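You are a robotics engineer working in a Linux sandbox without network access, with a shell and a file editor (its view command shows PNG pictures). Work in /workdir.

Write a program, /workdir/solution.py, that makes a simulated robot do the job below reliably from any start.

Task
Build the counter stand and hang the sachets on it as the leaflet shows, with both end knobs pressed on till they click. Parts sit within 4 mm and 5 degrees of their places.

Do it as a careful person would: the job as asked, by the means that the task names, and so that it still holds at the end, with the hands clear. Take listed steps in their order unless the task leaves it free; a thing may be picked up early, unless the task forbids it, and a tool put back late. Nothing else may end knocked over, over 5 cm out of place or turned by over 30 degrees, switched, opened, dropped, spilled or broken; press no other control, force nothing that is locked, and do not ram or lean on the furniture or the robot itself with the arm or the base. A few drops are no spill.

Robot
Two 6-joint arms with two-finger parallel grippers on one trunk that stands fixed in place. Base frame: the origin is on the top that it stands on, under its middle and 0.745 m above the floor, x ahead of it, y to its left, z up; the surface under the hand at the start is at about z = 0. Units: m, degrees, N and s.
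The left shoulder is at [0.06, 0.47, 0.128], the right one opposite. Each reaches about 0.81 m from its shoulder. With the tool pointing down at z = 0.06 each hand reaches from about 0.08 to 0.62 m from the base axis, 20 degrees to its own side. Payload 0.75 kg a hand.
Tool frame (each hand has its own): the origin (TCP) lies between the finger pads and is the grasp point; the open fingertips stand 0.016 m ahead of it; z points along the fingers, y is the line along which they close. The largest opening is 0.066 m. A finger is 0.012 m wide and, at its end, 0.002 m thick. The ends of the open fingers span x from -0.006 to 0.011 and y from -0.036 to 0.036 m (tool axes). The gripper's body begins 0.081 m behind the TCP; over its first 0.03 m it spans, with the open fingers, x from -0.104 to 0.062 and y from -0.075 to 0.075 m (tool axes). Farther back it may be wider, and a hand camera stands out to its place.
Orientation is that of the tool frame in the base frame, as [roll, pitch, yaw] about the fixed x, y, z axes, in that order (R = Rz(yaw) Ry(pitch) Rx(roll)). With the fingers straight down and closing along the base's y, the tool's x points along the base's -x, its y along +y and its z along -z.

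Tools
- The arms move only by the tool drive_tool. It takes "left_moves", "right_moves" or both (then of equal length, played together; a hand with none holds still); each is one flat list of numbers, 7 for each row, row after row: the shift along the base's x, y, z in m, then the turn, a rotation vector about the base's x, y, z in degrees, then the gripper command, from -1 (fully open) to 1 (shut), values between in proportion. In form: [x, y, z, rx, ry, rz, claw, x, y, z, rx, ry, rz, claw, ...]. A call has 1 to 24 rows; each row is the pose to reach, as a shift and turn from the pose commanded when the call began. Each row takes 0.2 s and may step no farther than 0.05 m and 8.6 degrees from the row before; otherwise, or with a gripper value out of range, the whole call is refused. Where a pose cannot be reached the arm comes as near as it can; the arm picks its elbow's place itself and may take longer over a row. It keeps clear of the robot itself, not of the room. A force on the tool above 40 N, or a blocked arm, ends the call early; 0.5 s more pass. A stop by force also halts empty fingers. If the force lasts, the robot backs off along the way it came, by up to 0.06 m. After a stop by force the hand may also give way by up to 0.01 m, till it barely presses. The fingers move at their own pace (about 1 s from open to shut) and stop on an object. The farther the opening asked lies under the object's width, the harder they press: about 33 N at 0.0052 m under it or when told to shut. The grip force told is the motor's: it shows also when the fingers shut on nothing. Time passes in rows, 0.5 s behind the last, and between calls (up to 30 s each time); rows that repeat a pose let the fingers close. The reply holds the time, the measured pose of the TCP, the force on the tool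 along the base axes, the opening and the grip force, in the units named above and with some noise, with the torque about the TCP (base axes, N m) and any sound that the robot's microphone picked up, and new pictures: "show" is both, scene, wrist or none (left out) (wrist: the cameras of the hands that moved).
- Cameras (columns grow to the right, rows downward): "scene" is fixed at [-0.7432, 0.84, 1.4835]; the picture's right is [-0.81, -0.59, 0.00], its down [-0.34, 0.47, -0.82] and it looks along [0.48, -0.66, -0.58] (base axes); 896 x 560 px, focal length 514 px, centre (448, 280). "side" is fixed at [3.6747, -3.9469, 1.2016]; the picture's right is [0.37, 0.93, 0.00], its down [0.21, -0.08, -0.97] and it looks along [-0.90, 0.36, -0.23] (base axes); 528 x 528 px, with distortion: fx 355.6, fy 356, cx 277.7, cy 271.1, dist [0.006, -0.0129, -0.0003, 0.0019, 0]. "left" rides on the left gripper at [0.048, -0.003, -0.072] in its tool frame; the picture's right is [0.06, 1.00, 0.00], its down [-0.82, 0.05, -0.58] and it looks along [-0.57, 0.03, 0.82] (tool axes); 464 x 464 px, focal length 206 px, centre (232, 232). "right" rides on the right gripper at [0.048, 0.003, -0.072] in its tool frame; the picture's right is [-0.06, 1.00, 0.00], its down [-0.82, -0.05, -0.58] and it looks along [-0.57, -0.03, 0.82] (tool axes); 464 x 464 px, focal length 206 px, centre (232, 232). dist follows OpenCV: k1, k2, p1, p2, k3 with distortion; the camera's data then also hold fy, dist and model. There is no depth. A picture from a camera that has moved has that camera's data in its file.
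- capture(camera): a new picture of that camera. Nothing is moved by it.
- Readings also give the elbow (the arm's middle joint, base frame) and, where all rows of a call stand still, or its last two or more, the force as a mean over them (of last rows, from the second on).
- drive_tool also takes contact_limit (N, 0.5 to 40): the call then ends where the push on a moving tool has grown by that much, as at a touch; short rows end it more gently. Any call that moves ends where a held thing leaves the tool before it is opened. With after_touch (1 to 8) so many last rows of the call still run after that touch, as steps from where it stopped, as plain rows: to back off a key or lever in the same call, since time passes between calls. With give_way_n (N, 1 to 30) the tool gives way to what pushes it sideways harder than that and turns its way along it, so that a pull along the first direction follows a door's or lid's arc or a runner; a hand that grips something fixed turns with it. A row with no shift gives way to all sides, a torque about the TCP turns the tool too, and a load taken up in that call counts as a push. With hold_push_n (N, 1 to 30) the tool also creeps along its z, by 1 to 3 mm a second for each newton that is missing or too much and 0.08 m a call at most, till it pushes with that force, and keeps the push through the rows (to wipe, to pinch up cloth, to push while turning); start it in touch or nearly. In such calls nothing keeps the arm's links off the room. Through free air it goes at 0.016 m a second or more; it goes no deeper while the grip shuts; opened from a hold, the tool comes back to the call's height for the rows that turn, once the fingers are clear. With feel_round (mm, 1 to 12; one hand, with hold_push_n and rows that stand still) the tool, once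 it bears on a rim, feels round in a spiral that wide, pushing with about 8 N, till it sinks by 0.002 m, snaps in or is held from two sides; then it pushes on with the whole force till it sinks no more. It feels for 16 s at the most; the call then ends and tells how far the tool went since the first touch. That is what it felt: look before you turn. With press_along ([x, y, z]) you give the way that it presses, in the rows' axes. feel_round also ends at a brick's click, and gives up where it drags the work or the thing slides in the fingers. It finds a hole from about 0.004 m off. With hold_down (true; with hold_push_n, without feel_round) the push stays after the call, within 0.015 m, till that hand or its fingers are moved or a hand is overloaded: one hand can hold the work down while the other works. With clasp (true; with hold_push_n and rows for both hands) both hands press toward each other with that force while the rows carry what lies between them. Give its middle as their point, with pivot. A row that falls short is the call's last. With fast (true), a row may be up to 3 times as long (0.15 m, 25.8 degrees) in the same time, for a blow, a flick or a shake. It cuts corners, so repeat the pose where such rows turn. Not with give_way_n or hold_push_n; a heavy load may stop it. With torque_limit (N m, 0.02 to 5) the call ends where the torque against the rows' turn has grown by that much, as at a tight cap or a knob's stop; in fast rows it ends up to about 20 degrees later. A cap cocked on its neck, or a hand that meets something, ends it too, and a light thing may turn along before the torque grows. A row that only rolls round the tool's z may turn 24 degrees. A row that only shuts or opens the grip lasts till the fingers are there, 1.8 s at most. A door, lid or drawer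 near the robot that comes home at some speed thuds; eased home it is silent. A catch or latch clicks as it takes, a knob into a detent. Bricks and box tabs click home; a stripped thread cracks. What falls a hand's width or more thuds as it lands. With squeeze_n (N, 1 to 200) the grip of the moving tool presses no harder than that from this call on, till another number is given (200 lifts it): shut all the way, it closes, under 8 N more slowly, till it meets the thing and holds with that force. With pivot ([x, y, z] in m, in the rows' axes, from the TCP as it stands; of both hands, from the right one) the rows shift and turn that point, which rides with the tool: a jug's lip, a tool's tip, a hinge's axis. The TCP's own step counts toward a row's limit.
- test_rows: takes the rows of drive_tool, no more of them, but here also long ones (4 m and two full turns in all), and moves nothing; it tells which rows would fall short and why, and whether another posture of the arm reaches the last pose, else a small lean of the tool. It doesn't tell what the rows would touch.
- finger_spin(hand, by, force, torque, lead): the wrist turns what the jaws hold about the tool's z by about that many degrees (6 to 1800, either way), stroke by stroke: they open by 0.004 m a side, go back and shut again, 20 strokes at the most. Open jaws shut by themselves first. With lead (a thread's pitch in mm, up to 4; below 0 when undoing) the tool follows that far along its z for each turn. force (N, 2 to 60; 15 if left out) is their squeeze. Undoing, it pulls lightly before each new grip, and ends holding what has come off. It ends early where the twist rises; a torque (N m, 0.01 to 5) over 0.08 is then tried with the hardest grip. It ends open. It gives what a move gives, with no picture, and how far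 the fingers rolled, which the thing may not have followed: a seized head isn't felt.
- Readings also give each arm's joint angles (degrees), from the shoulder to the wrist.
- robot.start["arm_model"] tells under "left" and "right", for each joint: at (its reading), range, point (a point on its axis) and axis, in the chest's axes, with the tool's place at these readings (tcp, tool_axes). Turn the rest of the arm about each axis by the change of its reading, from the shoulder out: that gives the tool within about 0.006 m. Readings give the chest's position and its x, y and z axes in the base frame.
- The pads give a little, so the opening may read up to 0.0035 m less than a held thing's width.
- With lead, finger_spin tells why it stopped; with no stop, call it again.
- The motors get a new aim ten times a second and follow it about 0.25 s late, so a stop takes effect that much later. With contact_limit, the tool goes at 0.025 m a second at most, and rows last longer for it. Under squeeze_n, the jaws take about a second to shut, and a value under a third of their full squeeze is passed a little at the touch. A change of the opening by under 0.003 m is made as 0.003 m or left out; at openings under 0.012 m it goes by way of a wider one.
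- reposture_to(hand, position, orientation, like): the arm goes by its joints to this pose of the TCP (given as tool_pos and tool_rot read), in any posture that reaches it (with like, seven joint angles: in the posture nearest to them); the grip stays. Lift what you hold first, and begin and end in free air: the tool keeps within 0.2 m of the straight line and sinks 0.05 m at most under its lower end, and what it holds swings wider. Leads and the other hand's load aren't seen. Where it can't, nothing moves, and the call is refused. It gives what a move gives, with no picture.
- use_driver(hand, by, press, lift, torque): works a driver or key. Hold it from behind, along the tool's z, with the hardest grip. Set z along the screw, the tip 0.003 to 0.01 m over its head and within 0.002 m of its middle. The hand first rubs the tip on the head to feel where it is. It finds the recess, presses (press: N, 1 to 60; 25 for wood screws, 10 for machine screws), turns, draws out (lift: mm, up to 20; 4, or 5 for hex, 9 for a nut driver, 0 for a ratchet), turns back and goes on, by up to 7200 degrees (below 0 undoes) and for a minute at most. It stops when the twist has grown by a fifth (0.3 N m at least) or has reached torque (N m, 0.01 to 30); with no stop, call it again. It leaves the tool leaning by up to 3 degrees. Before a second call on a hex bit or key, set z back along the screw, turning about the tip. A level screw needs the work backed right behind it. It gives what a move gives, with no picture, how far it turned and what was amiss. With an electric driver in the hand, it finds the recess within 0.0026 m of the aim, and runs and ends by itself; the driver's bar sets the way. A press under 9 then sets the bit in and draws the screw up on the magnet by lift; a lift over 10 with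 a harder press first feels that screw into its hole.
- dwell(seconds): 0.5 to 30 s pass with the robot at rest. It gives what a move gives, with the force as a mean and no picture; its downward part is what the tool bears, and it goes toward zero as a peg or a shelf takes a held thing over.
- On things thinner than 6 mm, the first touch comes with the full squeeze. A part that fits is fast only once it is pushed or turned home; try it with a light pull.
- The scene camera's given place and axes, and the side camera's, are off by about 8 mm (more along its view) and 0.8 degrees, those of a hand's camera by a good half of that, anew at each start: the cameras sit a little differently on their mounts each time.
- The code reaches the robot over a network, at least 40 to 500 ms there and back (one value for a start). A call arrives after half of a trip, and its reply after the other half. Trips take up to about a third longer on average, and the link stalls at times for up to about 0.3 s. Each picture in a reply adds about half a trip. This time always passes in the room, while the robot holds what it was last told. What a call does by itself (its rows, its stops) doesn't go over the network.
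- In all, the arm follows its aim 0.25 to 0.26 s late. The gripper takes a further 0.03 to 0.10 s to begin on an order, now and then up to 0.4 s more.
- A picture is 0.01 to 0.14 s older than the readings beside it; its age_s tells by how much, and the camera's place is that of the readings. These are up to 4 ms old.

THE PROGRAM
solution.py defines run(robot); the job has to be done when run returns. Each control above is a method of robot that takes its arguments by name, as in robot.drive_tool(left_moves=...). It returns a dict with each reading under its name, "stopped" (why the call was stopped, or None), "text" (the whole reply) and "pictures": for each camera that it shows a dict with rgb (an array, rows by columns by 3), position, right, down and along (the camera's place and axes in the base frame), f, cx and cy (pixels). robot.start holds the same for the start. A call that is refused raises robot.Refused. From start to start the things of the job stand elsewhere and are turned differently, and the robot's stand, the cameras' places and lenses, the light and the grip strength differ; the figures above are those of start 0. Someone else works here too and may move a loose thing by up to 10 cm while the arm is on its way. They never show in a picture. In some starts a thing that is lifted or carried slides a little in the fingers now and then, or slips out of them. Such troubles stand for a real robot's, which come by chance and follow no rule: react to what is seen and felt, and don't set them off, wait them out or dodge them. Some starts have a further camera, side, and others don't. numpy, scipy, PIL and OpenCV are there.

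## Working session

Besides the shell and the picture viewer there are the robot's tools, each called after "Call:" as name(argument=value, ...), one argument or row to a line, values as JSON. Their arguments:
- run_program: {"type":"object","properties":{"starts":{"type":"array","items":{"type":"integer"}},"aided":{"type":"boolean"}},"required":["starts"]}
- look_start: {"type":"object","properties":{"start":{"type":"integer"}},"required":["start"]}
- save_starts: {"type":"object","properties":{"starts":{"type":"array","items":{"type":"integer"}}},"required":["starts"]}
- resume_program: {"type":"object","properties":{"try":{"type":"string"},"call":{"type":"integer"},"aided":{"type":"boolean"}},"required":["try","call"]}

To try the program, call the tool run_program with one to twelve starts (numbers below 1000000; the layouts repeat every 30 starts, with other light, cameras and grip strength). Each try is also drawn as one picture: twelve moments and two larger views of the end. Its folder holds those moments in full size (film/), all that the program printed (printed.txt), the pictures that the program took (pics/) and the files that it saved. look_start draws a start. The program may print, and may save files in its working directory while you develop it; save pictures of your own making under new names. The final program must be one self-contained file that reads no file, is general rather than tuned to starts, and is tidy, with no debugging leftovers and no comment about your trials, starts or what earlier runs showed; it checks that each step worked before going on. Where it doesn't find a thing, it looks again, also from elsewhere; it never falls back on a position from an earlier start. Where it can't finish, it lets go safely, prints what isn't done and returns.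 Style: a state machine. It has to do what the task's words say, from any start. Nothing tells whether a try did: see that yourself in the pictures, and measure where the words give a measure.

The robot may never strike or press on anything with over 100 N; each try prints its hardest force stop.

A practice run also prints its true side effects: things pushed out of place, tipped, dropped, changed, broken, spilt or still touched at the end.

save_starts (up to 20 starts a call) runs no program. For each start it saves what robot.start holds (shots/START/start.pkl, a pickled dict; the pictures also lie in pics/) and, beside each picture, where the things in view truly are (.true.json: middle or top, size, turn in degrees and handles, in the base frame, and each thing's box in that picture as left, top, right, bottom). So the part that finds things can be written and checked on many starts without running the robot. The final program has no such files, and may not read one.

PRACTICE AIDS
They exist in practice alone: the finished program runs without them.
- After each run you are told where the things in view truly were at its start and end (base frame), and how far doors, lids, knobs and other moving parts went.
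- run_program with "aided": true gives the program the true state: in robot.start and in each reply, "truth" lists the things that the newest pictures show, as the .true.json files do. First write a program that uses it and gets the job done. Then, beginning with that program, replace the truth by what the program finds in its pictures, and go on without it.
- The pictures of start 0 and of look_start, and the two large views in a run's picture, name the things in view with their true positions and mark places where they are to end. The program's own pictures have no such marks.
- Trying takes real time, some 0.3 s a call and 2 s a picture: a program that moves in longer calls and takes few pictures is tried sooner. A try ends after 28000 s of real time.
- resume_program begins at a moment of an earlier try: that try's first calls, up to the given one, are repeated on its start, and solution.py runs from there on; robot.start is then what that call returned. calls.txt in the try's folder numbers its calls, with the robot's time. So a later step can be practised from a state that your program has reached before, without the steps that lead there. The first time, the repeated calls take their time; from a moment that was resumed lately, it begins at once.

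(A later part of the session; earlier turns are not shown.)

```bash
cd /workdir && cat src/40_shapes.py src/50_fit.py
```

```text
# ----------------------------------------------------------------------------
# Shapes.  Each is a few convex pieces (given in mm): z up, x to the front,
# the origin under the middle of the thing or of its line of pins.
# ----------------------------------------------------------------------------
PIN_Y = 115 * MM
FOOT_TOP, FOOT_PIN_TOP = 14 * MM, 32 * MM
POST_SHOULDER, POST_TOP = 106 * MM, 136 * MM
RAIL_TOP, HEADER_BAR_TOP = 11 * MM, 8 * MM
PEG_YS, PEG_Z, PEG_RADIUS = np.array([-93, -31, 31, 93]) * MM, 5.5 * MM, 2.25 * MM
PEG = np.array([(15, 0, 5.4), (50, 0, 5.4), (61, 0, 11.4)])     # root, knee and tip, in mm
SACHET_TOP, SACHET_HOLE_Z, HOLE_RADIUS = 90 * MM, 78 * MM, 5.5 * MM
TRAY_TOP = 8 * MM


def box(xs, ys, zs):
    return np.array(list(itertools.product(xs, ys, zs)), float)


def slab(extent, bevel):
    """A box with its edges taken off."""
    return np.vstack([box(*[(low + bevel * (i != k), high - bevel * (i != k)) for i, (low, high) in enumerate(extent)])
                      for k in range(3)])


def lathe(*rings, y=0, sides=20):
    """Corners of a turned piece; a ring is (z, radius) or (z, x radius, y radius)."""
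    a = (np.arange(sides) + 0.5) * 2 * math.pi / sides
    grow = 2 / (1 + math.cos(math.pi / sides))
    return np.vstack([np.column_stack([grow * ring[1] * np.cos(a), y + grow * ring[-1] * np.sin(a),
                                       np.full(sides, ring[0])]) for ring in rings])


def rod(a, b, radius):
    a, b = np.asarray(a, float), np.asarray(b, float)
    return a + lathe((0, radius), (norm(b - a), radius), sides=8) @ frame(b - a, EY).T


def hull_planes(corners):
    """Planes (n, d) of a convex piece: n . p + d <= 0 inside."""
    return np.unique(ConvexHull(corners).equations.round(6), axis=0)


def thinned(points, cell):
    return points[np.unique(np.round(points / cell), axis=0, return_index=True)[1]]


Edges = namedtuple("Edges", "point along face other_face out painted bold")     # bold ones show against the own paint


class Shape:
    """Outline samples for fitting, planes for hiding and a point cloud for keeping clear."""
    SPACING = 3 * MM

    def __init__(self, kind, mass, painted, bare=(), holes=(), creases=(), crest=(), symmetry=1):
        self.kind, self.mass, self.symmetry = kind, mass, symmetry
        self.pieces = [np.asarray(piece) * MM for piece in [*painted, *bare]]
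        self.planes = [hull_planes(piece) for piece in self.pieces]
        self.painted_planes = self.planes[:len(painted)]
        self.corners = np.vstack(self.pieces)
        self.middle = (self.corners.min(0) + self.corners.max(0)) / 2
        self.radius = norm(self.corners - self.middle).max()
        samples = [self.piece_edges(i, i < len(painted)) for i in range(len(self.pieces))]
        samples += [self.rim(np.array(centre) * MM, normal) for centre, normal in holes]
        for corners, edge in ((creases, self.crease), (crest, self.crest)):
            samples += [edge(np.array(a) * MM, np.array(b) * MM) for a, b in zip(corners, corners[1:] + corners[:1])]
        self.edges = Edges(*(np.concatenate(column) for column in zip(*samples)))
        self.cloud = thinned(np.vstack([self.corners] + [self.skin(piece) for piece in self.pieces]), 3.5 * MM)
        skins = [(thinned(self.skin(piece), 3.5 * MM), piece.mean(0)) for piece in self.pieces[:len(painted)]]
        core = np.vstack([skin - np.clip(0.4 * (skin - middle), -8 * MM, 8 * MM) for skin, middle in skins])
        self.core = core[np.random.default_rng(0).choice(len(core), 40 if self.radius < 0.1 else 240)]

    def depth(self, points):
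        """About how far points lie outside each piece (below 0: inside)."""
        return np.array([(points @ p[:, :3].T + p[:, 3]).max(-1) for p in self.planes])

    def piece_edges(self, index, painted):
        hull, rows = ConvexHull(self.pieces[index]), []
        for face, (corners, neighbours) in enumerate(zip(hull.simplices, hull.neighbors)):
            for skip, other in enumerate(neighbours):
                n1, n2 = hull.equations[[face, other], :3]
                if other > face and n1 @ n2 < 0.9995:
                    a, b = hull.points[np.delete(corners, skip)]
                    count = max(1, round(norm(b - a) / self.SPACING))
                    rows += [(a + (b - a) * (i + 0.5) / count, unit(b - a), n1, n2, unit(n1 + n2), painted, False)
                             for i in range(count)]
        edges = Edges(*map(np.array, zip(*rows)))
        free = self.depth(edges.point + 0.4 * MM * edges.out).min(0) > 0.1 * MM
        return [column[free] for column in edges]

    @staticmethod
    def rim(centre, normal, count=14):
        a = np.arange(count) * 2 * math.pi / count
        radial = np.column_stack([np.cos(a), np.sin(a), 0 * a]) @ frame(normal, EY).T
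        face = np.tile(normal, (count, 1))
        return [centre + HOLE_RADIUS * radial, np.cross(face, radial), face, 0 * face, -radial, *np.ones((2, count), bool)]

    def crease(self, a, b):
        """Where a top meets a side that can be seen; the top lies to the left of the way from a to b."""
        points = np.linspace(a, b, round(norm(b - a) / self.SPACING))
        side = np.tile(np.cross(unit(b - a), EZ), (len(points), 1))
        return [points, np.cross(EZ, side), side, 0 * side, side - EZ, *np.ones((2, len(points)), bool)]

    def crest(self, a, b):
        """An edge of a narrow top, which stands out from the sides when these are seen at a grazing angle."""
        points = np.linspace(a, b, max(round(norm(b - a) / self.SPACING), 3) + 2)[1:-1]
        side = np.tile(np.cross(unit(b - a), EZ), (len(points), 1))
        return [points, np.cross(EZ, side), 0 * side + EZ, unit(side - 0.2 * EZ), side, *np.ones((2, len(points)), bool)]

    @staticmethod
    def skin(piece):
        points = []
        for a, b, c in piece[ConvexHull(piece).simplices]:
            a, b, c = sorted((a, b, c), key=lambda p: -norm(a + b + c - 3 * p))
            u, v = np.meshgrid(np.linspace(0, 1, int(max(norm(b - a), norm(c - a)) / (2.5 * MM)) + 2),
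                               np.linspace(0, 1, int(norm(c - b) / (2.5 * MM)) + 2))
            points.append(a + u.reshape(-1, 1) * (b - a + v.reshape(-1, 1) * (c - b)))
        return np.vstack(points)


def pin(low, high, y=0):
    return lathe((low, 4.4), (high - 2, 4.4), (high, 3.4), y=y, sides=12)


ROUND = 0       # symmetry of a thing that looks the same however it is turned about its z
FOOT = Shape("foot", 0.0, [slab(((-25, 95), (-130, 130), (4, 14)), 1.6)], [pin(14, 32, y) for y in (-115, 115)],
             creases=((-24.3, -129.3, 13.3), (94.3, -129.3, 13.3), (94.3, 129.3, 13.3), (-24.3, 129.3, 13.3)))
POST = Shape("post", 0.05, [lathe((0, 14.7), (3, 14.7)), lathe((3, 8.7), (102, 8.7)), lathe((102, 14.7), (105.6, 14.7))],
             [pin(105.6, 136)], symmetry=ROUND)
RAIL = Shape("rail", 0.08, [box((-15, 15), (-130, 130), (0, 10.5))],
             [rod(a + (0, y, 0), b + (0, y, 0), 2.25) for y in PEG_YS / MM for a, b in zip(PEG, PEG[1:])],
             [((0, y, z), up * EZ) for y in (-115, 115) for z, up in ((10.5, 1), (0, -1))])
HEADER = Shape("header", 0.06, [box((-11.2, 11.2), (-130, 130), (0, 8)), box((-1.5, 1.5), (-94.5, 94.5), (8, 62))],
               holes=[((0, y, z), up * EZ) for y in (-115, 115) for z, up in ((8, 1), (0, -1))], symmetry=2)
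SACHET = Shape("sachet", 0.03, [np.vstack([lathe((0, 8.8, 23.7), (25, 8.6, 23.7), (45, 6.4, 23.7)), box((-1.5, 1.5), (-24, 24), [58])]),
                                box((-1.5, 1.5), (-24, 24), (58, 90))],
               holes=[((0, 0, 78), side * EX) for side in (1, -1)],
               crest=((-1.5, -24, 90), (1.5, -24, 90), (1.5, 24, 90), (-1.5, 24, 90)), symmetry=2)
TRAY = Shape("tray", 0.0, [box((-135, 135), (-145, 145), (0, 8))], symmetry=2)
KNOB = Shape("knob", 0.02, [lathe((0, 9.8), (11, 9.8), (16, 9.2), (20, 7.6), (23, 5.4), (25, 2.7), (25.6, 0.7), sides=16)], symmetry=ROUND)


class Thing:
    """A part of the job and where it is believed to be."""

    def __init__(self, shape, colour, T):
        self.shape, self.colour, self.T = shape, colour, T
        self.lost, self.searches, self.parked, self.misgrips = False, 0, 0, 0

    def __str__(self):
        return "%s %s" % (self.colour, self.shape.kind)

    @property
    def middle(self):
        return apply(self.T, self.shape.middle)

    @property
    def upright(self):
        return self.T[2, 2] > math.cos(25 * DEG)

    def parts(self, T):
        return [(self, T)]

    def planes(self):
        return moved_planes(self.shape.planes, self.T)

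    def cloud(self):
        return apply(self.T, self.shape.cloud)


class Group:
    """Things that are fitted as one; its pose moves them all from where they are."""
    Extent = namedtuple("Extent", "middle radius")

    def __init__(self, things, middle):
        self.things, self.shape = things, self.Extent(middle, 0.15)

    def parts(self, T):
        return [(thing, T @ thing.T) for thing in self.things]


def moved_planes(pieces, T):
    back = inv(T)
    return [planes @ back for planes in pieces]


def pierced(eye, points, pieces, reach=1.0):
    """Which rays from the eye meet a convex piece within `reach` times the way to their points."""
    if not pieces or not len(points):
        return np.zeros(len(points), bool)
    planes, first = np.vstack(pieces), np.cumsum([0] + [len(p) for p in pieces[:-1]])
    slope = (points - eye) @ planes[:, :3].T
    t = -(planes[:, :3] @ eye + planes[:, 3]) / np.where(slope == 0, 1e-12, slope)
    enter = np.maximum.reduceat(np.where(slope < 0, t, 0), first, axis=1)
    leave = np.minimum.reduceat(np.where(slope >= 0, t, reach), first, axis=1)
    return (enter < leave).any(1)


# The hand, in its tool frame.  A finger's sections are (z, half width, thickness).
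FINGER_X, FINGER_TIP = 3 * MM, 16 * MM
FINGER = ((15, 5, 1.5), (0, 8, 5.5), (-20, 15, 14), (-50, 30, 26), (-60, 33, 26), (-77, 22, 26))
HAND_BOXES = (((-22, 22), (-75, 75), (-102, -77)), ((-42, 18), (-24, 24), (-140, -102)),
              ((-120, -42), (-26, 26), (-140, -99)), ((22, 62), (-13, 13), (-97, -76)),
              ((-38, 38), (-38, 38), (-225, -140)))
FINGER_PLANES = [hull_planes(np.vstack([box((FINGER_X / MM - w, FINGER_X / MM + w), (0, side * t), [z]) for z, w, t in FINGER]) * MM)
                 for side in (1, -1)]
HAND_PLANES = [hull_planes(box(*extent) * MM) for extent in HAND_BOXES]


def finger_planes(tool, width, margin=2 * MM):
    return [moved_planes([planes - (0, 0, 0, margin)], tool @ pose((0, side * width / 2, 0)))[0]
            for planes, side in zip(FINGER_PLANES, (1, -1))]


def hand_planes(tool, width):
    return finger_planes(tool, width, 4 * MM) + moved_planes([p - (0, 0, 0, 4 * MM) for p in HAND_PLANES], tool)
# ----------------------------------------------------------------------------
# Fitting.  A shape's outline is laid on the edges in one or more views.
# ----------------------------------------------------------------------------
WOOD = np.array([200, 168, 128], np.float32)
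PAINTS = {      # middle hue, half its range; saturation from, to; value from, to
    "red": (3, 11, 0.40, 2, 0.25, 2), "orange": (22, 7, 0.58, 2, 0.3, 2), "yellow": (43, 9, 0.56, 2, 0.3, 2),
    "gold": (40, 9, 0.54, 2, 0.25, 2), "green": (115, 45, 0.24, 2, 0.12, 2), "blue": (220, 24, 0.28, 2, 0.12, 2),
    "purple": (290, 32, 0.26, 2, 0.12, 2), "black": (0, 999, -1, 0.5, -1, 0.4), "grey": (0, 999, -1, 0.3, -1, 0.56),
    "chrome": (0, 999, -1, 0.25, 0.4, 0.8), "white": (0, 999, -1, 0.2, 0.72, 9), "wood": (33, 8, 0.23, 0.5, 0.42, 2),
    "steel": (0, 999, -1, 0.24, -1, 0.74), "soot": (0, 999, -1, 0.36, -1, 0.55), "peach": (19, 8, 0.2, 2, 0.3, 2),
    "mint": (115, 45, 0.12, 2, 0.12, 2), "sky": (224, 26, 0.1, 2, 0.12, 2), "lilac": (295, 36, 0.1, 2, 0.12, 2)}
GLOSSY = {"grey": "steel", "black": "soot"}     # how dark paints may look where they catch the light
PALE = {"orange": "peach", "green": "mint", "blue": "sky", "purple": "lilac"}     # how foil looks at a grazing angle


def to_hsv(colours):
    return cv2.cvtColor(np.ascontiguousarray(colours, np.float32), cv2.COLOR_RGB2HSV)


def likeness(paint, hsv):
    """How like a paint (0..1) each colour is."""
    hue, spread, s_low, s_high, v_low, v_high = PAINTS[paint]
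    h, s, v = hsv[..., 0], hsv[..., 1], hsv[..., 2]
    margins = [(spread - np.abs((h - hue + 180) % 360 - 180)) / (2 + 0.3 * spread),
               np.minimum(s - s_low, s_high - s) / 0.12, np.minimum(v - v_low, v_high - v) / 0.1]
    return np.clip(0.5 + np.minimum.reduce(margins), 0, 1)


def hidden(view, points, pieces=()):
    """Which points the view's own fingers, the other hand or the given pieces hide."""
    return pierced(view.eye, points, [*finger_planes(view.tool, view.width), *view.screens, *pieces])


def wood_samples(view, loose):
    """The picture's own colours where it shows bare bench top."""
    grid = np.mgrid[8:view.rgb.shape[1]:12, 8:view.rgb.shape[0]:12].reshape(2, -1).T
    points = view.on_plane(grid, 0)
    keep = (np.abs(points[:, 0] - 0.33) < 0.3) & (np.abs(points[:, 1]) < 0.5)
    keep[keep] = ~hidden(view, points[keep])
    colours = view.rgb[grid[keep, 1], grid[keep, 0]].astype(np.float32).reshape(-1, 3)
    if not len(colours):
        return colours
    h, s, v = to_hsv(colours[None] * view.gain / 255)[0].T
    return colours[(np.abs(h - 33) < 6 + 12 * loose) & (np.abs(s - 0.36) < 0.1 + 0.1 * loose) & (v > 0.5 - 0.35 * loose)]


def balance(view, usual):
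    """Sets the view's gains so that the bench top has the colour WOOD."""
    view.gain = usual
    samples = wood_samples(view, loose=0.4)
    if len(samples) > 60:
        view.gain = WOOD / np.median(samples, 0)


def nudged(T, twist, about):
    return shifted(turned(T, rot(twist[3:]), about), twist[:3])


def freedom(across, up, tilt, turn):
    """Independent shifts and turns of a thing, one sigma each, as columns."""
    return np.diag([across, across, up, tilt, tilt, turn])


def outline(thing, T, view, others, most):
    """Visible outline samples: points, directions along and across, weights, which are painted."""
    shape, edges = thing.shape, thing.shape.edges
    sight = edges.point - apply(inv(T), view.eye)
    index = np.flatnonzero((np.sum(edges.face * sight, 1) < 0) != (np.sum(edges.other_face * sight, 1) < 0))
    pixels, depth = view.project(apply(T, edges.point[index]))
    across = np.cross(edges.along[index], unit(sight[index]))
    length = shape.SPACING * norm(across) * view.f / np.maximum(depth, 0.01)
    shown = view.inside(pixels, depth, 5)
    if not shown.any():
        return None
    index, across, length = index[shown], unit(across[shown]), np.minimum(length[shown], 4)
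    total = np.cumsum(length)
    picks = np.unique(np.searchsorted(total, np.arange(1.0, total[-1], max(3.0, total[-1] / most))))
    index, across = index[picks], across[picks]
    across *= np.sign(np.sum(across * edges.out[index], 1))[:, None]
    rim = ~edges.other_face[index].any(1)
    probe = edges.point[index] + np.where(rim[:, None], 2.5 * MM * edges.face[index], 0.8 * MM * across)
    eye = apply(inv(T), view.eye)
    keep = ~pierced(eye, probe, shape.planes) & ~hidden(view, apply(T, probe), others)
    keep &= edges.bold[index] | ~edges.painted[index] | ~pierced(eye, probe, shape.painted_planes, 3.0)
    if not keep.any():
        return None
    index = index[keep]
    return apply(T, edges.point[index]), edges.along[index] @ T[:3, :3].T, across[keep] @ T[:3, :3].T, edges.painted[index]


def in_front(view, thing, T, others):
    """The pieces of those other things that may hide some of this one."""
    middle, pieces = apply(T, thing.shape.middle) - view.eye, []
    for other in others:
        there = other.middle - view.eye
        spread = math.asin(min(1, thing.shape.radius / norm(middle))) + math.asin(min(1, other.shape.radius / norm(there)))
        if other is not thing and angle(middle, there) < spread:
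            pieces += other.planes()
    return pieces


class Trace:
    """The edges that lie across a thing's outline, up to `reach` pixels to either side."""

    def __init__(self, thing, T, views, others, reach, most=90):
        self.reach, self.about = reach, apply(T, thing.shape.middle)
        steps = np.arange(-reach - 3, reach + 4)
        rows, self.owner, edges = [np.zeros((0, 6))], [], []
        for (part, there), (k, view) in itertools.product(thing.parts(T), enumerate(views)):
            seen = outline(part, there, view, in_front(view, part, there, others), most)
            if seen is None:
                continue
            points, along, across, painted = seen
            pixels, depth = view.project(points)
            way = unit(view.project(points + 0.1 * MM * along)[0] - pixels)
            normal = np.column_stack([way[:, 1], -way[:, 0]])
            scale = np.sum((view.project(points + 0.1 * MM * across)[0] - pixels) * normal, 1) / (0.1 * MM)
            line = pixels[:, None] + (normal * np.sign(scale)[:, None])[:, None] * steps[:, None]
            strips = np.array([view.colours(line + side * way[:, None]) for side in (-1.0, 0.0, 1.0)])
            edges.append(self.find_edges(strips, painted, part.colour))
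            rows.append(np.hstack([across, np.cross(points - self.about, across)]) * np.abs(scale)[:, None])
            self.owner += [k] * len(points)
        self.J, self.owner = np.vstack(rows), np.array(self.owner, int)
        self.count = len(self.J)
        if self.count:
            self.place, self.strength = np.concatenate(edges, 1)

    def find_edges(self, strips, painted, paint):
        """Along each strip, where the edges are and how like the thing's outline they look."""
        profiles = strips.mean(0)
        change, aside = norm(profiles[:, 2:] - profiles[:, :-2]), (strips[2] - strips[0])
        aside = norm(aside[:, 2:-4] + aside[:, 3:-3] + aside[:, 4:-2]) / 3
        square = 1 / (1 + (aside / (0.55 * change[:, 2:-2] + 0.01)) ** 4)
        slope = change / (0.25 + profiles[:, 1:-1].mean(2))
        before, here, after = slope[:, 1:-3], slope[:, 2:-2], slope[:, 3:-1]
        peak = (here > before) & (here >= after)
        between = 0.5 * (after - before) / np.maximum(2 * here - before - after, 1e-6) * peak
        hsv = to_hsv(profiles)
        like = np.where(painted[:, None], likeness(GLOSSY.get(paint, paint), hsv), likeness("chrome", hsv))
        outer = np.minimum(like[:, 5:-1], like[:, 6:])
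        like = np.maximum(like, 0.7 * likeness(PALE[paint], hsv)) if paint in PALE else like
        inner = np.maximum.reduce([like[:, :-6], like[:, 1:-5], like[:, 2:-4]])
        floor = np.where(painted & (paint not in ("chrome", "grey")), 0.08, 0.35)[:, None]
        return (np.arange(-self.reach, self.reach + 1) + between,
                peak * square * (1 - np.exp(-(here / 0.13) ** 2)) * (floor + (1 - floor) * inner * (1 - 0.85 * outer)))

    def match(self, twist, sigma):
        """Per sample, the likeliest edge after a twist: its weight and how far off it is."""
        miss = self.place - (self.J @ twist)[:, None]
        weight = self.strength * np.exp(-0.5 * (miss / sigma) ** 2)
        best = np.arange(self.count), weight.argmax(1)
        return weight[best], miss[best]

    def scores(self, twists, sigma):
        """Mean edge strength under each of many twists (rows)."""
        kernel = np.exp(-0.5 * (np.arange(-8, 9) / sigma) ** 2)
        table = np.minimum(ndimage.convolve1d(self.strength, kernel, axis=1, mode="constant"), 1)
        table = np.pad(table, ((0, 0), (1, 1))).astype(np.float32)
        column = np.clip(np.rint(twists @ self.J.T) + self.reach + 1, 0, table.shape[1] - 1).astype(np.int32)
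        return table.ravel()[column + np.arange(self.count, dtype=np.int32) * table.shape[1]].mean(1)


Fit = namedtuple("Fit", "T score count rows", defaults=[None])      # rows: weighted (slopes by twist, miss)
DRAWS = np.random.default_rng(0).standard_normal((400, 6))


def fit(thing, T, views, free, others=(), search=True):
    """The pose near T (within a few times `free`) that lays the outline best on the edges."""
    about, x = apply(T, thing.shape.middle), np.zeros(free.shape[1])
    size = norm(norm(free[:3])) + 0.6 * thing.shape.radius * norm(norm(free[3:]))
    pixels = size * max([view.f / max(norm(about - view.eye), 0.07) for view in views], default=0)
    stages = [("cloud", 1.2), ("cloud", 0.4), ("descent", 2.0), ("scan", 1.8)] if search else [("descent", 2.0)]
    for stage, spread in stages + [("descent", 1.2)]:
        reach = 5 if stage == "descent" else int(np.clip(1.8 * spread * pixels, 4, 45))
        trace = Trace(thing, nudged(T, free @ x, about), views, others, reach, 50 if stage == "cloud" else 90)
        if trace.count < 6:
            return Fit(T, 0.0, 0)
        A, step = trace.J @ free, np.zeros_like(x)
        for shrink in (1.0, 0.5, 0.25):
            if stage == "descent":
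                weight, miss = trace.match(free @ step, spread * (0.5 + 0.5 * shrink))
                step += np.linalg.solve(A.T * weight @ A + np.eye(len(x)), A.T @ (weight * miss) - x - step)
                continue
            if stage == "cloud":
                tries, sigma = spread * shrink * DRAWS[:, :len(x)], np.clip(0.22 * spread * pixels * shrink, 1, 4)
            else:
                directions = np.linalg.eigh(A.T @ A)[1].T
                tries, sigma = np.vstack([np.outer(np.linspace(-5, 5, 81) * shrink, d) for d in directions]), 1.0
            tries = np.vstack([step, step + tries])
            step = tries[np.argmax(trace.scores(tries @ free.T, sigma) - 0.003 * np.sum((x + tries) ** 2, 1))]
        x = x + step
    weight, miss = trace.match(free @ step, 1.0)
    return Fit(nudged(T, free @ x, about), float(weight.mean()), trace.count, np.column_stack([trace.J, miss]) * np.sqrt(weight)[:, None])


def twist_of(move, about):
    return np.r_[apply(move, about) - about, rotvec(move[:3, :3])]


def recentred(about, to):
    """Takes twists about one point to the same twists about another."""
    return np.block([[np.eye(3), -skew(to - about)], [np.zeros((3, 3)), np.eye(3)]])


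def fused(sightings, count):
    """The unknowns (in sigmas) that best explain the sightings, odd ones discounted, and their covariance.

    A sighting is the twist by each unknown, the twist that was seen and the rows of its fit."""
    A = [rows[:, :6] @ slopes for slopes, _, rows in sightings]
    b = [rows[:, :6] @ seen + rows[:, 6] for _, seen, rows in sightings]
    trust = np.ones(len(sightings))
    for _ in range(6):
        spread = np.linalg.inv(np.eye(count) + sum(t * a.T @ a for t, a in zip(trust, A)))
        x = spread @ sum((t * a.T @ v for t, a, v in zip(trust, A, b)), np.zeros(count))
        misfit = [np.sum((a @ x - v) ** 2) - np.sum(rows[:, 6] ** 2) for a, v, (_, _, rows) in zip(A, b, sightings)]
        trust = 1 / (1 + np.maximum(misfit, 0) / 12)
    return x, spread


def paint_samples(thing, T, points, views, others):
    """How like the thing's paint the views are at points of its frame; other things there or in front are left out."""
    shape, likes = thing.shape, [np.zeros(0)]
    for view in views:
        free = apply(T, points[~pierced(apply(inv(T), view.eye), points, shape.planes[len(shape.painted_planes):])])
        pixels, depth = view.project(free)
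        shown = view.inside(pixels, depth) & ~hidden(view, free, in_front(view, thing, T, others))
        if shown.any():
            hsv = to_hsv(view.colours(pixels[shown][None]))
            like = likeness({**GLOSSY, **PALE}.get(thing.colour, thing.colour), hsv)
            likes.append(np.maximum(like, likeness("white", hsv))[0] if thing.colour == "chrome" else like[0])
    return np.concatenate(likes)


def paint_match(thing, T, views, others=()):
    """How far the thing's place in the views has its paint."""
    return float(np.mean(np.r_[0, paint_samples(thing, T, thing.shape.core, views, others)]))


def ends_match(thing, T, views, others):
    """Whether a bar's paint ends where the bar does, as far as can be seen; its long edges fit wherever it slides."""
    twins = [planes for other in others if other.colour == thing.colour for planes in moved_planes(
        other.shape.planes, T if other is thing else other.T)]
    for side in (-1, 1):
        within, beyond = (box((-8, 8), side * (130 + np.array(ys)), (3, 6)) * MM for ys in ((-18, -12, -6), (10, 16, 22)))
        painted = paint_samples(thing, T, within, views, others)
        bare = np.concatenate([1 - paint_samples(thing, T, beyond[~pierced(view.eye, apply(T, beyond), twins, 9)], [view], others)
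                               for view in views])
        if any(len(samples) > 3 and samples.mean() < 0.4 for samples in (painted, bare)):
            return False
    return True
```

```bash
cd /workdir && cat src/55_detect.py src/60_room.py
```

```text
# ----------------------------------------------------------------------------
# Finding things.  The views vote on the paint of each cell above the bench;
# shapes are tried on the votes, and the likely ones are fitted to the edges.
# ----------------------------------------------------------------------------
CELL, LEVEL, PAD = 4 * MM, 7 * MM, 64
GRID_LOW, GRID_SIZE = np.array([-0.06, -0.72, 0.003]), np.array([186, 361, 22])
VOTED = ("red", "orange", "yellow", "green", "blue", "purple", "black", "grey", "chrome", "white", "wood")
KIT = ((TRAY, "white", 2), (FOOT, "grey", 1), (RAIL, "red", 2), (HEADER, "yellow", 1),
       (SACHET, "orange", 2), (SACHET, "green", 2), (SACHET, "blue", 2), (SACHET, "purple", 2),
       (POST, "black", 2), (POST, "chrome", 2), (KNOB, "gold", 2))
RESTS = {TRAY: [0], FOOT: [0], RAIL: [0], HEADER: [0, 100], SACHET: [0, 91], POST: [0, 90], KNOB: [0, 90]}   # tilts


def solids(things):
    return [thing for thing in things if thing.shape is not TRAY]


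def clear_pixels(view, known=()):
    """Where the picture shows something below the camera that is neither a hand nor a known thing."""
    height, width = view.rgb.shape[:2]
    rays = view.rays(np.mgrid[0:width:8, 0:height:8].T.reshape(-1, 2) + 3.5)
    clear = (rays[:, 2] < -0.15) & ~hidden(view, view.eye + rays)
    clear = cv2.erode(clear.astype(np.uint8).reshape(math.ceil(height / 8), -1), np.ones((2, 2), np.uint8))
    clear = np.ascontiguousarray(np.kron(clear, np.ones((8, 8), np.uint8))[:height, :width])
    for thing in solids(known):
        for piece in thing.shape.pieces:
            pixels, depth = view.project(apply(thing.T, piece))
            if depth.min() > 0.02:
                hull = cv2.convexHull(np.rint(pixels).astype(np.int32))
                cv2.polylines(cv2.fillConvexPoly(clear, hull, 0), [hull], True, 0, 3)
    return clear


def cell_of(points):
    return np.rint((points - GRID_LOW) / (CELL, CELL, LEVEL)).astype(int)


def flattened(view, image, z, fine=1, flags=cv2.INTER_NEAREST):
    """An image of the view, laid on the grid's plane at height z, with `fine` pixels to a cell."""
    K = np.array([[view.f, 0, view.centre[0]], [0, view.f, view.centre[1]], [0, 0, 1]]) @ view.R.T
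    H = K @ np.column_stack([CELL / fine * EY, CELL / fine * EX, np.r_[GRID_LOW[:2], z] - view.eye])
    return cv2.warpPerspective(image, H, tuple(fine * GRID_SIZE[1::-1]), flags=flags | cv2.WARP_INVERSE_MAP)


SPOTS = GRID_LOW[:2] + CELL * np.moveaxis(np.indices(GRID_SIZE[:2]), 0, -1)       # x and y of each column
ROBOT_FEET = (norm(SPOTS) < 0.05) | (norm(np.abs(SPOTS) - SHOULDER["left"][:2]) < 0.1) | (SPOTS[..., 0] < 0.02)


class Votes:
    """For each cell, the share of the views that see each paint there."""

    def __init__(self, views, known=()):
        self.views, self.clear = views, [clear_pixels(view, known) for view in views]
        tally = np.zeros((GRID_SIZE[2], GRID_SIZE[0], GRID_SIZE[1], 3), np.int32)      # a byte for each paint
        for view, clear in zip(views, self.clear):
            hsv = to_hsv(view.rgb * (view.gain / 255))
            marks = np.dstack([4 * likeness(paint, hsv) + 0.5 for paint in VOTED] + [np.full(hsv.shape[:2], 4)])
            marks = np.ascontiguousarray(marks.astype(np.uint8) * clear[..., None]).view(np.int32)
            for level, z in enumerate(GRID_LOW[2] + LEVEL * np.arange(GRID_SIZE[2])):
                if z < view.eye[2] - 0.02:
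                    tally[level] += flattened(view, marks, z)
        self.tally = tally.view(np.uint8).transpose(1, 2, 0, 3)

    def share(self, paint):
        paint = "yellow" if paint == "gold" else paint
        return self.tally[..., VOTED.index(paint)] / (self.tally[..., -1] + np.float32(3))

    @functools.lru_cache(4)
    def rings(self, z, radius):
        """For each column, how well a level ring around it lies on the edges."""
        lines, count = 0, 1.0
        for view, clear in zip(self.views, self.clear):
            image = flattened(view, np.log(view.rgb * view.gain + 60), z, 2, cv2.INTER_LINEAR)
            seen = cv2.erode(flattened(view, clear, z, 2), np.ones((3, 3), np.uint8)) * (z < view.eye[2] - 0.05)
            slope = cv2.Sobel(image, -1, 1, 0) + 1j * cv2.Sobel(image, -1, 0, 1)
            lines, count = lines + seen * np.sum(slope ** 2, 2) / (np.sum(np.abs(slope) ** 2, 2) + 0.4), count + seen
        around = (np.arange(-12, 13) + 1j * np.arange(-12, 13)[:, None]) * CELL / 2
        kernel = np.exp(-((np.abs(around) - radius) / (2 * MM)) ** 2 + 2j * np.angle(around))
        score = sum(cv2.filter2D(part(lines / count), -1, part(kernel)) for part in (np.real, np.imag))
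        return ndimage.maximum_filter(score, 2)[::2, ::2] / np.abs(kernel).sum()


def resting(shape, tilt):
    """The shape's pose when it lies tilted so on z = 0, with its middle over the origin."""
    T = pose(R=axis_rot(1, tilt * DEG))
    lowest = 0 if tilt == 0 else apply(T, shape.corners)[:, 2].min()
    return shifted(T, -np.r_[apply(T, shape.middle)[:2], lowest])


@functools.lru_cache(None)
def template(shape, tilt):
    """Points on a resting shape's paint, and points of free air around it."""
    T, draw = resting(shape, tilt), np.random.default_rng(0)
    painted = shape.depth(shape.cloud)[:len(shape.painted_planes)].min(0) < 0.5 * MM
    inner = apply(T, shape.cloud[painted])
    inner = inner[inner[:, 2] > min(5 * MM, inner[:, 2].mean())]
    count = round(60 + 12000 * shape.radius ** 2)
    around = inner[draw.integers(len(inner), size=60 * count)] + draw.normal(size=(60 * count, 3)) * (0.012, 0.012, 0.004)
    around = around[around[:, 2] < inner[:, 2].max() + (6 * MM if shape.radius < 0.1 else 0)]
    around = around[(cKDTree(apply(T, shape.cloud)).query(around)[0] > 7 * MM) & (around[:, 2] > 0)
                    & (shape.depth(apply(inv(T), around)).min(0) > 0)]
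    return inner[draw.choice(len(inner), count)], around[:count]


def peaks(scores, spots, most, apart):
    """Indices of the highest scores that lie well apart."""
    scores, found = scores.copy(), []
    while len(found) < most and len(scores) and scores.max() > 0.06:
        found.append(scores.argmax())
        scores[norm(spots - spots[found[-1]]) < apart] = 0
    return found


def proposals(votes, shape, colour, tilt, where, ground, most):
    """The likeliest poses of a thing that rests with a tilt."""
    if shape is POST and tilt == 0:
        scores = np.maximum(*(votes.rings(base + POST_SHOULDER - MM, 15 * MM) for base in (0, TRAY_TOP)))[where]
        return [pose(np.r_[SPOTS[where][i], ground[where][i]]) for i in peaks(scores, SPOTS[where], most, 0.025)]
    share = votes.share(colour)
    if colour == "white":
        share = share - 0.5 * votes.share("wood")
    if colour == "chrome":
        share = share + votes.share("white") * (cv2.dilate(ground, disc(0.012)) == 0)[..., None]
    share = np.pad(share, ((PAD, PAD), (PAD, PAD), (0, 4)))
    steps, flat = np.array(share.strides) // share.itemsize, share.ravel()
    stride = 3 if shape is TRAY else 2 if shape.radius > 0.1 else 1
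    inner, around = template(shape, tilt)
    level = cell_of(np.median(inner, 0))[2]
    near = ndimage.maximum_filter(share[PAD:-PAD, PAD:-PAD, level:level + 2].max(2), 11 if shape is RAIL else 3) * where
    cells = np.argwhere(near[::stride, ::stride] > 0.25) * stride
    cells = cells[np.argsort(-near[tuple(cells.T)])[:5000]]
    spots, bases = SPOTS[tuple(cells.T)], ground[tuple(cells.T)]
    origin = (cells + PAD) @ steps[:2] + np.rint(bases / LEVEL).astype(int)
    turns = 1 if tilt == 0 and shape.symmetry == ROUND else 60 if stride > 1 else 24
    yaws = np.arange(turns // (2 if tilt == 0 and shape.symmetry == 2 else 1)) * 2 * math.pi / turns

    def mean(points, yaw):
        offsets = cell_of(points @ axis_rot(2, yaw).T + GRID_LOW * (1, 1, 0)) @ steps
        return flat[origin[:, None] + offsets].mean(1)

    scores = np.array([mean(inner, yaw) - 0.8 * mean(around, yaw) for yaw in yaws])
    return [flat_pose(*spots[i], bases[i], yaws[scores[:, i].argmax()]) @ resting(shape, tilt)
            for i in peaks(scores.max(0), spots, most, 0.25 if shape is TRAY else min(0.4 * shape.radius + 0.01, 0.03))]


def best_views(thing, views, most=7):
    """The views that show the thing largest, from as many sides as can be."""
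    points = apply(thing.T, thing.shape.cloud[::len(thing.shape.cloud) // 24])
    sights = np.array([thing.middle - view.eye for view in views])
    worth = np.array([np.mean(view.inside(*view.project(points), 6) & ~hidden(view, points)) for view in views])
    worth, chosen = worth / np.maximum(norm(sights), 0.15), []
    while len(chosen) < most and worth.max() > 0.3:
        chosen.append(worth.argmax())
        worth = worth * (1 - 0.5 * np.maximum(unit(sights) @ unit(sights[chosen[-1]]), 0) ** 16)
        worth[chosen] = 0
    return [views[i] for i in chosen]


def end_for_end(shape, T):
    """The pose with the paint in the same place, but turned half round."""
    paint = np.vstack(shape.pieces[:len(shape.painted_planes)])
    return turned(T, axis_rot(2, math.pi), apply(T, (paint.min(0) + paint.max(0)) / 2))


def overlap(a, b):
    """The share of the smaller thing that lies within the other."""
    a, b = sorted((a, b), key=lambda thing: thing.shape.radius)
    if norm(a.middle - b.middle) > a.shape.radius + b.shape.radius:
        return 0.0
    return np.mean(b.shape.depth(apply(inv(b.T) @ a.T, a.shape.cloud[::5])).min(0) < 2 * MM)


def loose_freedom(shape, reach=1.0, rest=1.0):
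    """How a loose thing may lie otherwise than believed: `reach` is for its place, `rest` for its height and tilt."""
    tilt = (1.0 if shape.radius > 0.1 else 4.0) * DEG
    return freedom(4 * MM * reach, 3 * MM * rest, tilt * rest, reach * min(4 * MM / shape.radius, 15 * DEG))


def ground_map(things):
    return np.maximum(*(top * covered([thing for thing in things if thing.shape is shape and not thing.lost])
                        for shape, top in ((TRAY, TRAY_TOP), (FOOT, FOOT_TOP))))


def on_map(grid, points):
    cells = np.clip(cell_of(points)[..., :2], 0, GRID_SIZE[:2] - 1)
    return grid[cells[..., 0], cells[..., 1]]


def plausible(thing, where, ground):
    """Whether the thing lies on the bench, neither sunk into it nor afloat."""
    cloud = thing.cloud()[::3]
    height = np.percentile(cloud[:, 2] - on_map(ground, cloud), 2)
    return on_map(where, cloud).mean() > 0.8 and -6 * MM < height < 16 * MM


def detect(votes, shape, colour, count, known, where):
    """Up to `count` things of a kind besides the known ones, each with a score."""
    ground, solid = ground_map(known), solids(known)
    ground *= shape is not TRAY
    tried, vacant = [], where & ~covered([thing for thing in solid if thing.shape in (RAIL, HEADER, POST)])
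    vacant &= cv2.erode(where.astype(np.uint8), disc(0.024 if shape is POST else 0.008)) > 0
    for tilt, base in itertools.product(RESTS[shape], np.unique(ground)):
        most = count + {POST: 5, SACHET: 2, TRAY: 0}.get(shape, 1)
        for T in proposals(votes, shape, colour, tilt, vacant & (ground == base), ground, most):
            thing = Thing(shape, colour, T)
            if any(overlap(thing, other) > 0.4 for other in solid):
                continue
            views = best_views(thing, votes.views)
            turns, free = 6 if shape is SACHET and tilt == 0 else 1, loose_freedom(shape)
            fits = [fit(thing, T @ flat_pose(0, 0, 0, math.pi * k / turns), views, free, solid) for k in range(turns)]
            best = max(fits, key=lambda f: f.score)
            again = [best.T] if tilt == 0 and shape.symmetry != 1 else [best.T, end_for_end(shape, best.T)]
            best = max([best] + [fit(thing, T, views, loose_freedom(shape), solid) for T in again], key=lambda f: f.score)
            thing.T = best.T
            if plausible(thing, where, ground):
                match = paint_match(thing, best.T, views, solid)
                thing.dbg = (best.score, match)  #dev
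                tried.append((best.score * best.count / (best.count + 15) * min(1, match / (0.27 if shape is SACHET else 0.5)) ** 2, thing))
    found = []
    for score, thing in sorted(tried, key=lambda t: -t[0]):
        if len(found) < count and all(overlap(thing, other) < 0.25 for other in [*solid, *(f[1] for f in found)]):
            found.append((score, thing))
    return found


def edge_terms(things, views, known):
    """What the things' outlines say about the arm parameters, with the things' own poses left free."""
    size = len(ArmModel.SIGMA)
    H, g = np.zeros((2 * size, 2 * size)), np.zeros(2 * size)
    jacobians = np.zeros((len(views), 6, 2 * size))
    for jacobian, view in zip(jacobians, views):
        at = HANDS.index(view.hand) * size
        jacobian[:, at:at + size] = camera_jacobian(view)
    eyes, steps = np.array([view.eye for view in views]), []
    for thing in things:
        trace = Trace(thing, thing.T, views, known, 6, most=60)
        if trace.count < 20:
            continue
        weight, miss = trace.match(np.zeros(6), 2.0)
        weight *= 0.25 / (1 + (miss / 1.2) ** 2)
        across, turning = trace.J[:, :3], trace.J[:, 3:]
        by_camera = -np.hstack([across, turning + np.cross(trace.about - eyes[trace.owner], across)])
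        A = np.hstack([(by_camera[:, None] @ jacobians[trace.owner])[:, 0], trace.J])
        base = thing.T[2, 3] - TRAY_TOP * (thing.T[2, 3] > TRAY_TOP / 2 and thing.shape not in (TRAY, FOOT))
        level = thing.shape in (TRAY, FOOT, RAIL) and thing.T[2, 2] > math.cos(1.5 * DEG)
        off = np.r_[0, 0, base, np.cross(EZ, thing.T[:3, 2])] * level
        prior = np.r_[0.02, 0.02, [0.4 * MM, 0.1 * DEG, 0.1 * DEG] if level else [0.02, 0.2, 0.2], 0.2] ** -2.0
        full, slope = A.T * weight @ A, -A.T @ (weight * miss)
        own, mixed = np.linalg.inv(full[-6:, -6:] + np.diag(prior)), full[:-6, -6:]
        own_slope = slope[-6:] + prior * off
        H += full[:-6, :-6] - mixed @ own @ mixed.T
        g += slope[:-6] - mixed @ own @ own_slope
        steps.append((thing, trace.about, -own @ own_slope, -own @ mixed.T))
    return (H, g), steps


def refine(bundle, things, rounds):
    """Fits the arm models to the features and to the things' outlines together."""
    def parameters():
        return np.concatenate([bundle.models[hand].params for hand in HANDS])

    for _ in range(rounds):
        extra, steps = edge_terms(things, bundle.views, things)
        before = parameters()
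        bundle.step(0.7, extra)
        for thing, about, own, by_arms in steps:
            thing.T = nudged(thing.T, own + by_arms @ (parameters() - before), about)


def disc(radius):
    size = 2 * round(radius / CELL) + 1
    return cv2.getStructuringElement(cv2.MORPH_ELLIPSE, (size, size))


def covered(things, margin=0.0):
    """Which columns lie under or within `margin` of the things."""
    mask = np.zeros(GRID_SIZE[:2], np.uint8)
    for thing in things:
        corners = (apply(thing.T, thing.shape.corners)[:, :2] - GRID_LOW[:2]) / CELL
        cv2.fillConvexPoly(mask, cv2.convexHull(np.rint(corners[:, ::-1]).astype(np.int32)), 1)
    return cv2.dilate(mask, disc(margin)) > 0


def worktop(votes, things):
    """The columns over the bench top and the trays, where loose things can be."""
    bare = (votes.share("wood")[..., 0] > 0.4) | covered(things, CELL) | ROBOT_FEET
    bare = cv2.morphologyEx(bare.astype(np.uint8), cv2.MORPH_OPEN, disc(0.008))
    labels = ndimage.label(cv2.morphologyEx(bare, cv2.MORPH_CLOSE, disc(0.07)))[0]
    return (labels == np.bincount(labels[labels > 0]).argmax()) & ~ROBOT_FEET
# ----------------------------------------------------------------------------
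# Keeping clear.  An arm is a set of balls, everything else a cloud of points.
# ----------------------------------------------------------------------------
def finger_balls():
    """Balls (x, y, z, radius) of the finger on the +y side, its pad at y = 0."""
    heights, halves, thicknesses = np.array(FINGER[::-1], float).T
    balls = []
    for z in (13.5, 8, 2, -5, -13, -23, -35, -50, -67):
        half, radius = np.interp(z, heights, halves), max(np.interp(z, heights, thicknesses) / 2, 1.5)
        balls += [(FINGER_X / MM + x, radius, z, radius) for x in np.linspace(radius - half, half - radius, 3)]
    return np.array(balls) * MM


FINGER_BALLS = finger_balls()
BODY_BALLS = np.array([(x, y, -90, 18) for x in (-9, 9) for y in np.linspace(-62, 62, 7)]
                      + [(x, 0, -120, 33) for x in (-5, -30, -55, -77, -98)]
                      + [(x, 0, -86, 19) for x in (32, 50)]
                      + [(0, 0, z, 46) for z in (-160, -185, -210)]) * MM
LINK_RADIUS = 0.045
ROAM = np.array([30, 30, 30, 25, 30, 40]) * DEG     # how far a random path may stray beyond its ends
SPHERE = unit(box(*[(-1, 0, 1)] * 3)[np.arange(27) != 13])
ROBOT_COLUMNS = [((0, 0, 0), (0, 0, 0.09), 0.05), ((0, 0, 0.09), (-0.16, 0, 0.58), 0.03),
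                 *[((x, y, 0), (x, y, height), radius) for x, y, _ in SHOULDER.values()
                   for height, radius in ((0.012, 0.105), (0.14, 0.062))]]


def hand_balls(opening):
    finger = FINGER_BALLS + (0, opening / 2, 0, 0)
    return np.vstack([finger, finger * (1, -1, 1, 1), BODY_BALLS])


def arm_balls(arm, q, opening, laden):
    """Centres and radii of the balls of an arm at a stack of joint vectors."""
    balls = hand_balls(opening)
    if laden and arm.held:
        points = apply(arm.grip, thinned(arm.held.shape.cloud, 12 * MM))
        balls = np.vstack([balls, np.column_stack([points, np.full(len(points), 2 * MM)])])
    elbow, wrist, tool = arm.model.limbs(q)
    along = np.linspace(0, 1, 7)[:, None]
    links = np.concatenate([elbow[:, None] + along * (wrist - elbow)[:, None],
                            elbow[:, None] + along[1:3] * (SHOULDER[arm.hand] - elbow)[:, None]], 1)
    centres = balls[:, :3] @ tool[:, :3, :3].swapaxes(1, 2) + tool[:, None, :3, 3]
    return np.concatenate([centres, links], 1), np.r_[balls[:, 3], np.full(links.shape[1], LINK_RADIUS)]


def arm_cloud(arm, q, opening):
    centres, radii = arm_balls(arm, np.atleast_2d(q), opening, True)
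    return thinned((centres[:, :, None] + (radii[:, None, None] + 5 * MM) * SPHERE).reshape(-1, 3), 5 * MM)


def strain(q):
    """How awkward postures are; infinite out of reach."""
    room = np.minimum(q - JOINT_LOW, JOINT_HIGH - q)
    cost = (np.sum(np.maximum(1 - room / (22 * DEG), 0) ** 2, -1) + 2 * np.maximum(1 - q[..., 4] / (30 * DEG), 0) ** 2
            + 0.12 * q[..., 3] ** 2 + 0.04 * q[..., 5] ** 2)
    return np.where((room.min(-1) > 2 * DEG) & (q[..., 4] > 10 * DEG), cost, np.inf)


class Room:
    """What one arm has to keep clear of."""
    FAR = 0.09

    def __init__(self, arm, clouds, ground=np.full(ROBOT_FEET.shape, -1.0)):
        self.arm, self.ground, self.tree = arm, ground, cKDTree(np.vstack(clouds), balanced_tree=False)

    def gaps(self, q, opening, laden=False):
        """The least clearance of the arm at each of a stack of joint vectors."""
        centres, radii = arm_balls(self.arm, q, opening, laden)
        near = np.minimum(self.tree.query(centres, eps=0.1, distance_upper_bound=self.FAR)[0], self.FAR)
        above = centres[..., 2] - on_map(self.ground, centres) + 6 * MM
        return (np.minimum(near, above) - radii).min(-1)

    def costs(self, tools, opening, wanted=7 * MM, least=0.0):
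        """How ill the hand fits each row of tool poses; infinite where it does not."""
        q = self.arm.model.rough_joints(tools)
        cost = strain(q).max(-1)
        fits = np.isfinite(cost) & (np.ptp(q, axis=-2).max(-1) < 150 * DEG)
        gaps = np.zeros(cost.shape)
        if fits.any():
            gaps[fits] = self.gaps(q[fits].reshape(-1, 6), opening).reshape(-1, q.shape[-2]).min(1)
        return np.where(gaps > least, cost + 3 * np.maximum(1 - gaps / wanted, 0) ** 2, np.inf)

    def exits(self, q, opening):
        """Straight ways out from a posture, each with the clearance at its end."""
        T = self.arm.model.tool(q)
        home = unit((SHOULDER[self.arm.hand] - T[:3, 3]) * (1, 1, 0))
        found = [(q[None], self.gaps(q[None], opening, True)[0])]
        for way in (EZ, unit(EZ + home), -T[:3, 2], unit(0.4 * EZ + home), unit(0.5 * EZ - EX)):
            path = self.arm.model.joints(pose(T[:3, 3] + np.outer(np.arange(21) * 0.01, way), T[:3, :3]))
            path = path[:np.argmin(np.r_[True, np.isfinite(strain(path[1:])), False])]
            path[0] = q
            gaps = self.gaps(path, opening, True)
            free = np.minimum.accumulate(gaps) > min(gaps[0] - 2 * MM, 8 * MM)
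            found += [(path[:n + 1], gaps[n]) for n in (3, 6, 10, 15, 20) if n < len(path) and free[n]]
        return found

    def reach(self, a, b, opening, margin):
        """How far the joints can go from a straight toward b."""
        path = divided([a, b], 2.5 * DEG)
        for first in range(1, len(path), 6):
            blocked = self.gaps(path[first:first + 6], opening, True) <= margin
            if blocked.any():
                return path[first + blocked.argmax() - 1]
        return b

    def grown(self, starts, goals, opening, margin):
        """The corners of a clear path from one of the starts to one of the goals, found by two random trees."""
        ends, draw = np.array([*starts, *goals, rest_joints(self.arm)]), np.random.default_rng(0)
        low = np.maximum(ends.min(0) - ROAM, np.minimum(ends.min(0), JOINT_LOW + (0, 0, 0, 0, 130 * DEG, 0)))
        high = np.minimum(ends.max(0) + ROAM, np.maximum(ends.max(0), JOINT_HIGH - (0, 0, 30 * DEG, 0, 10 * DEG, 0)))
        trees = [[[q] for q in starts], [[q] for q in goals]]       # each node is the list of corners from its root
        for turn in range(500):
            aim, tips = draw.uniform(low, high), {}
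            for side in (turn % 2, 1 - turn % 2):
                branch = trees[side][joint_length(np.array([node[-1] for node in trees[side]]), aim).argmin()]
                tip = self.reach(branch[-1], aim, opening, margin)
                tips[side], met, aim = branch + [tip], tip is aim, tip
                if joint_length(branch[-1], tip) > 4 * DEG:
                    trees[side].append(tips[side])
            if met:
                corners = tips[0] + tips[1][-2::-1]
                kept = [0]
                while kept[-1] < len(corners) - 1:
                    kept.append(next(k for k in range(len(corners) - 1, kept[-1], -1) if k == kept[-1] + 1
                                     or self.reach(corners[kept[-1]], corners[k], opening, margin) is corners[k]))
                return np.array(corners)[kept]
        return None

    def route(self, start, goal, opening, thorough=True):
        """Joint paths, each with its clearance, that lead one after the other to the goal; None if there are none."""
        def lifted(q, by):
            return np.clip(q + by * DEG * np.array([0, -1, 0.3, 0, 0.5, 0]), JOINT_LOW, JOINT_HIGH)

        def legs(out, corners, back):
            parts = [out, *np.stack([corners[:-1], corners[1:]], 1), back[::-1]]
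            return [(part, self.gaps(divided(part, 4 * DEG), opening, True).min()) for part in parts if len(part) > 1]

        ways, rest = [], rest_joints(self.arm)
        exits = self.exits(start, opening), self.exits(goal, opening)
        for (out, out_gap), (back, back_gap) in itertools.product(*exits):
            a, b = out[-1], back[-1]
            for via in ([], [lifted((a + b) / 2, 15)], [lifted(a, 20), lifted(b, 20)], [rest], [lifted(rest, 20)]):
                corners = np.array([a, *via, b])
                cost = joint_length(corners[:-1], corners[1:]).sum() + 0.03 * (len(out) + len(back)) + 0.2 * len(via)
                ways.append((cost, min(out_gap, back_gap), out, corners, back))
        ways.sort(key=lambda way: way[0])
        for margin in (0.028, 0.018, 0.009, 0.005)[:3 + thorough]:
            for _, _, out, corners, back in [way for way in ways if way[1] > margin][:100]:
                path = divided(corners, 2.5 * DEG)
                if all(self.gaps(part, opening, True).min() > margin for part in (path[::5], path)):
                    return legs(out, corners, back)
            roots = [{path[-1].tobytes(): path for path, clearance in side if clearance > margin} for side in exits]
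            if thorough and margin < 0.02 and all(roots):
                corners = self.grown(*([path[-1] for path in side.values()] for side in roots), opening, margin)
                if corners is not None:
                    return legs(roots[0][corners[0].tobytes()], corners, roots[1][corners[-1].tobytes()])
        return None


def joint_length(a, b):
    return np.abs(b - a) @ (1, 1, 1, 0.4, 0.5, 0.3)


def rest_joints(arm):
    side = np.sign(SHOULDER[arm.hand][1])
    return ik(arm.hand, pose((0.26, 0.4 * side, 0.28), hand_axes(-20 * DEG * side)))
```

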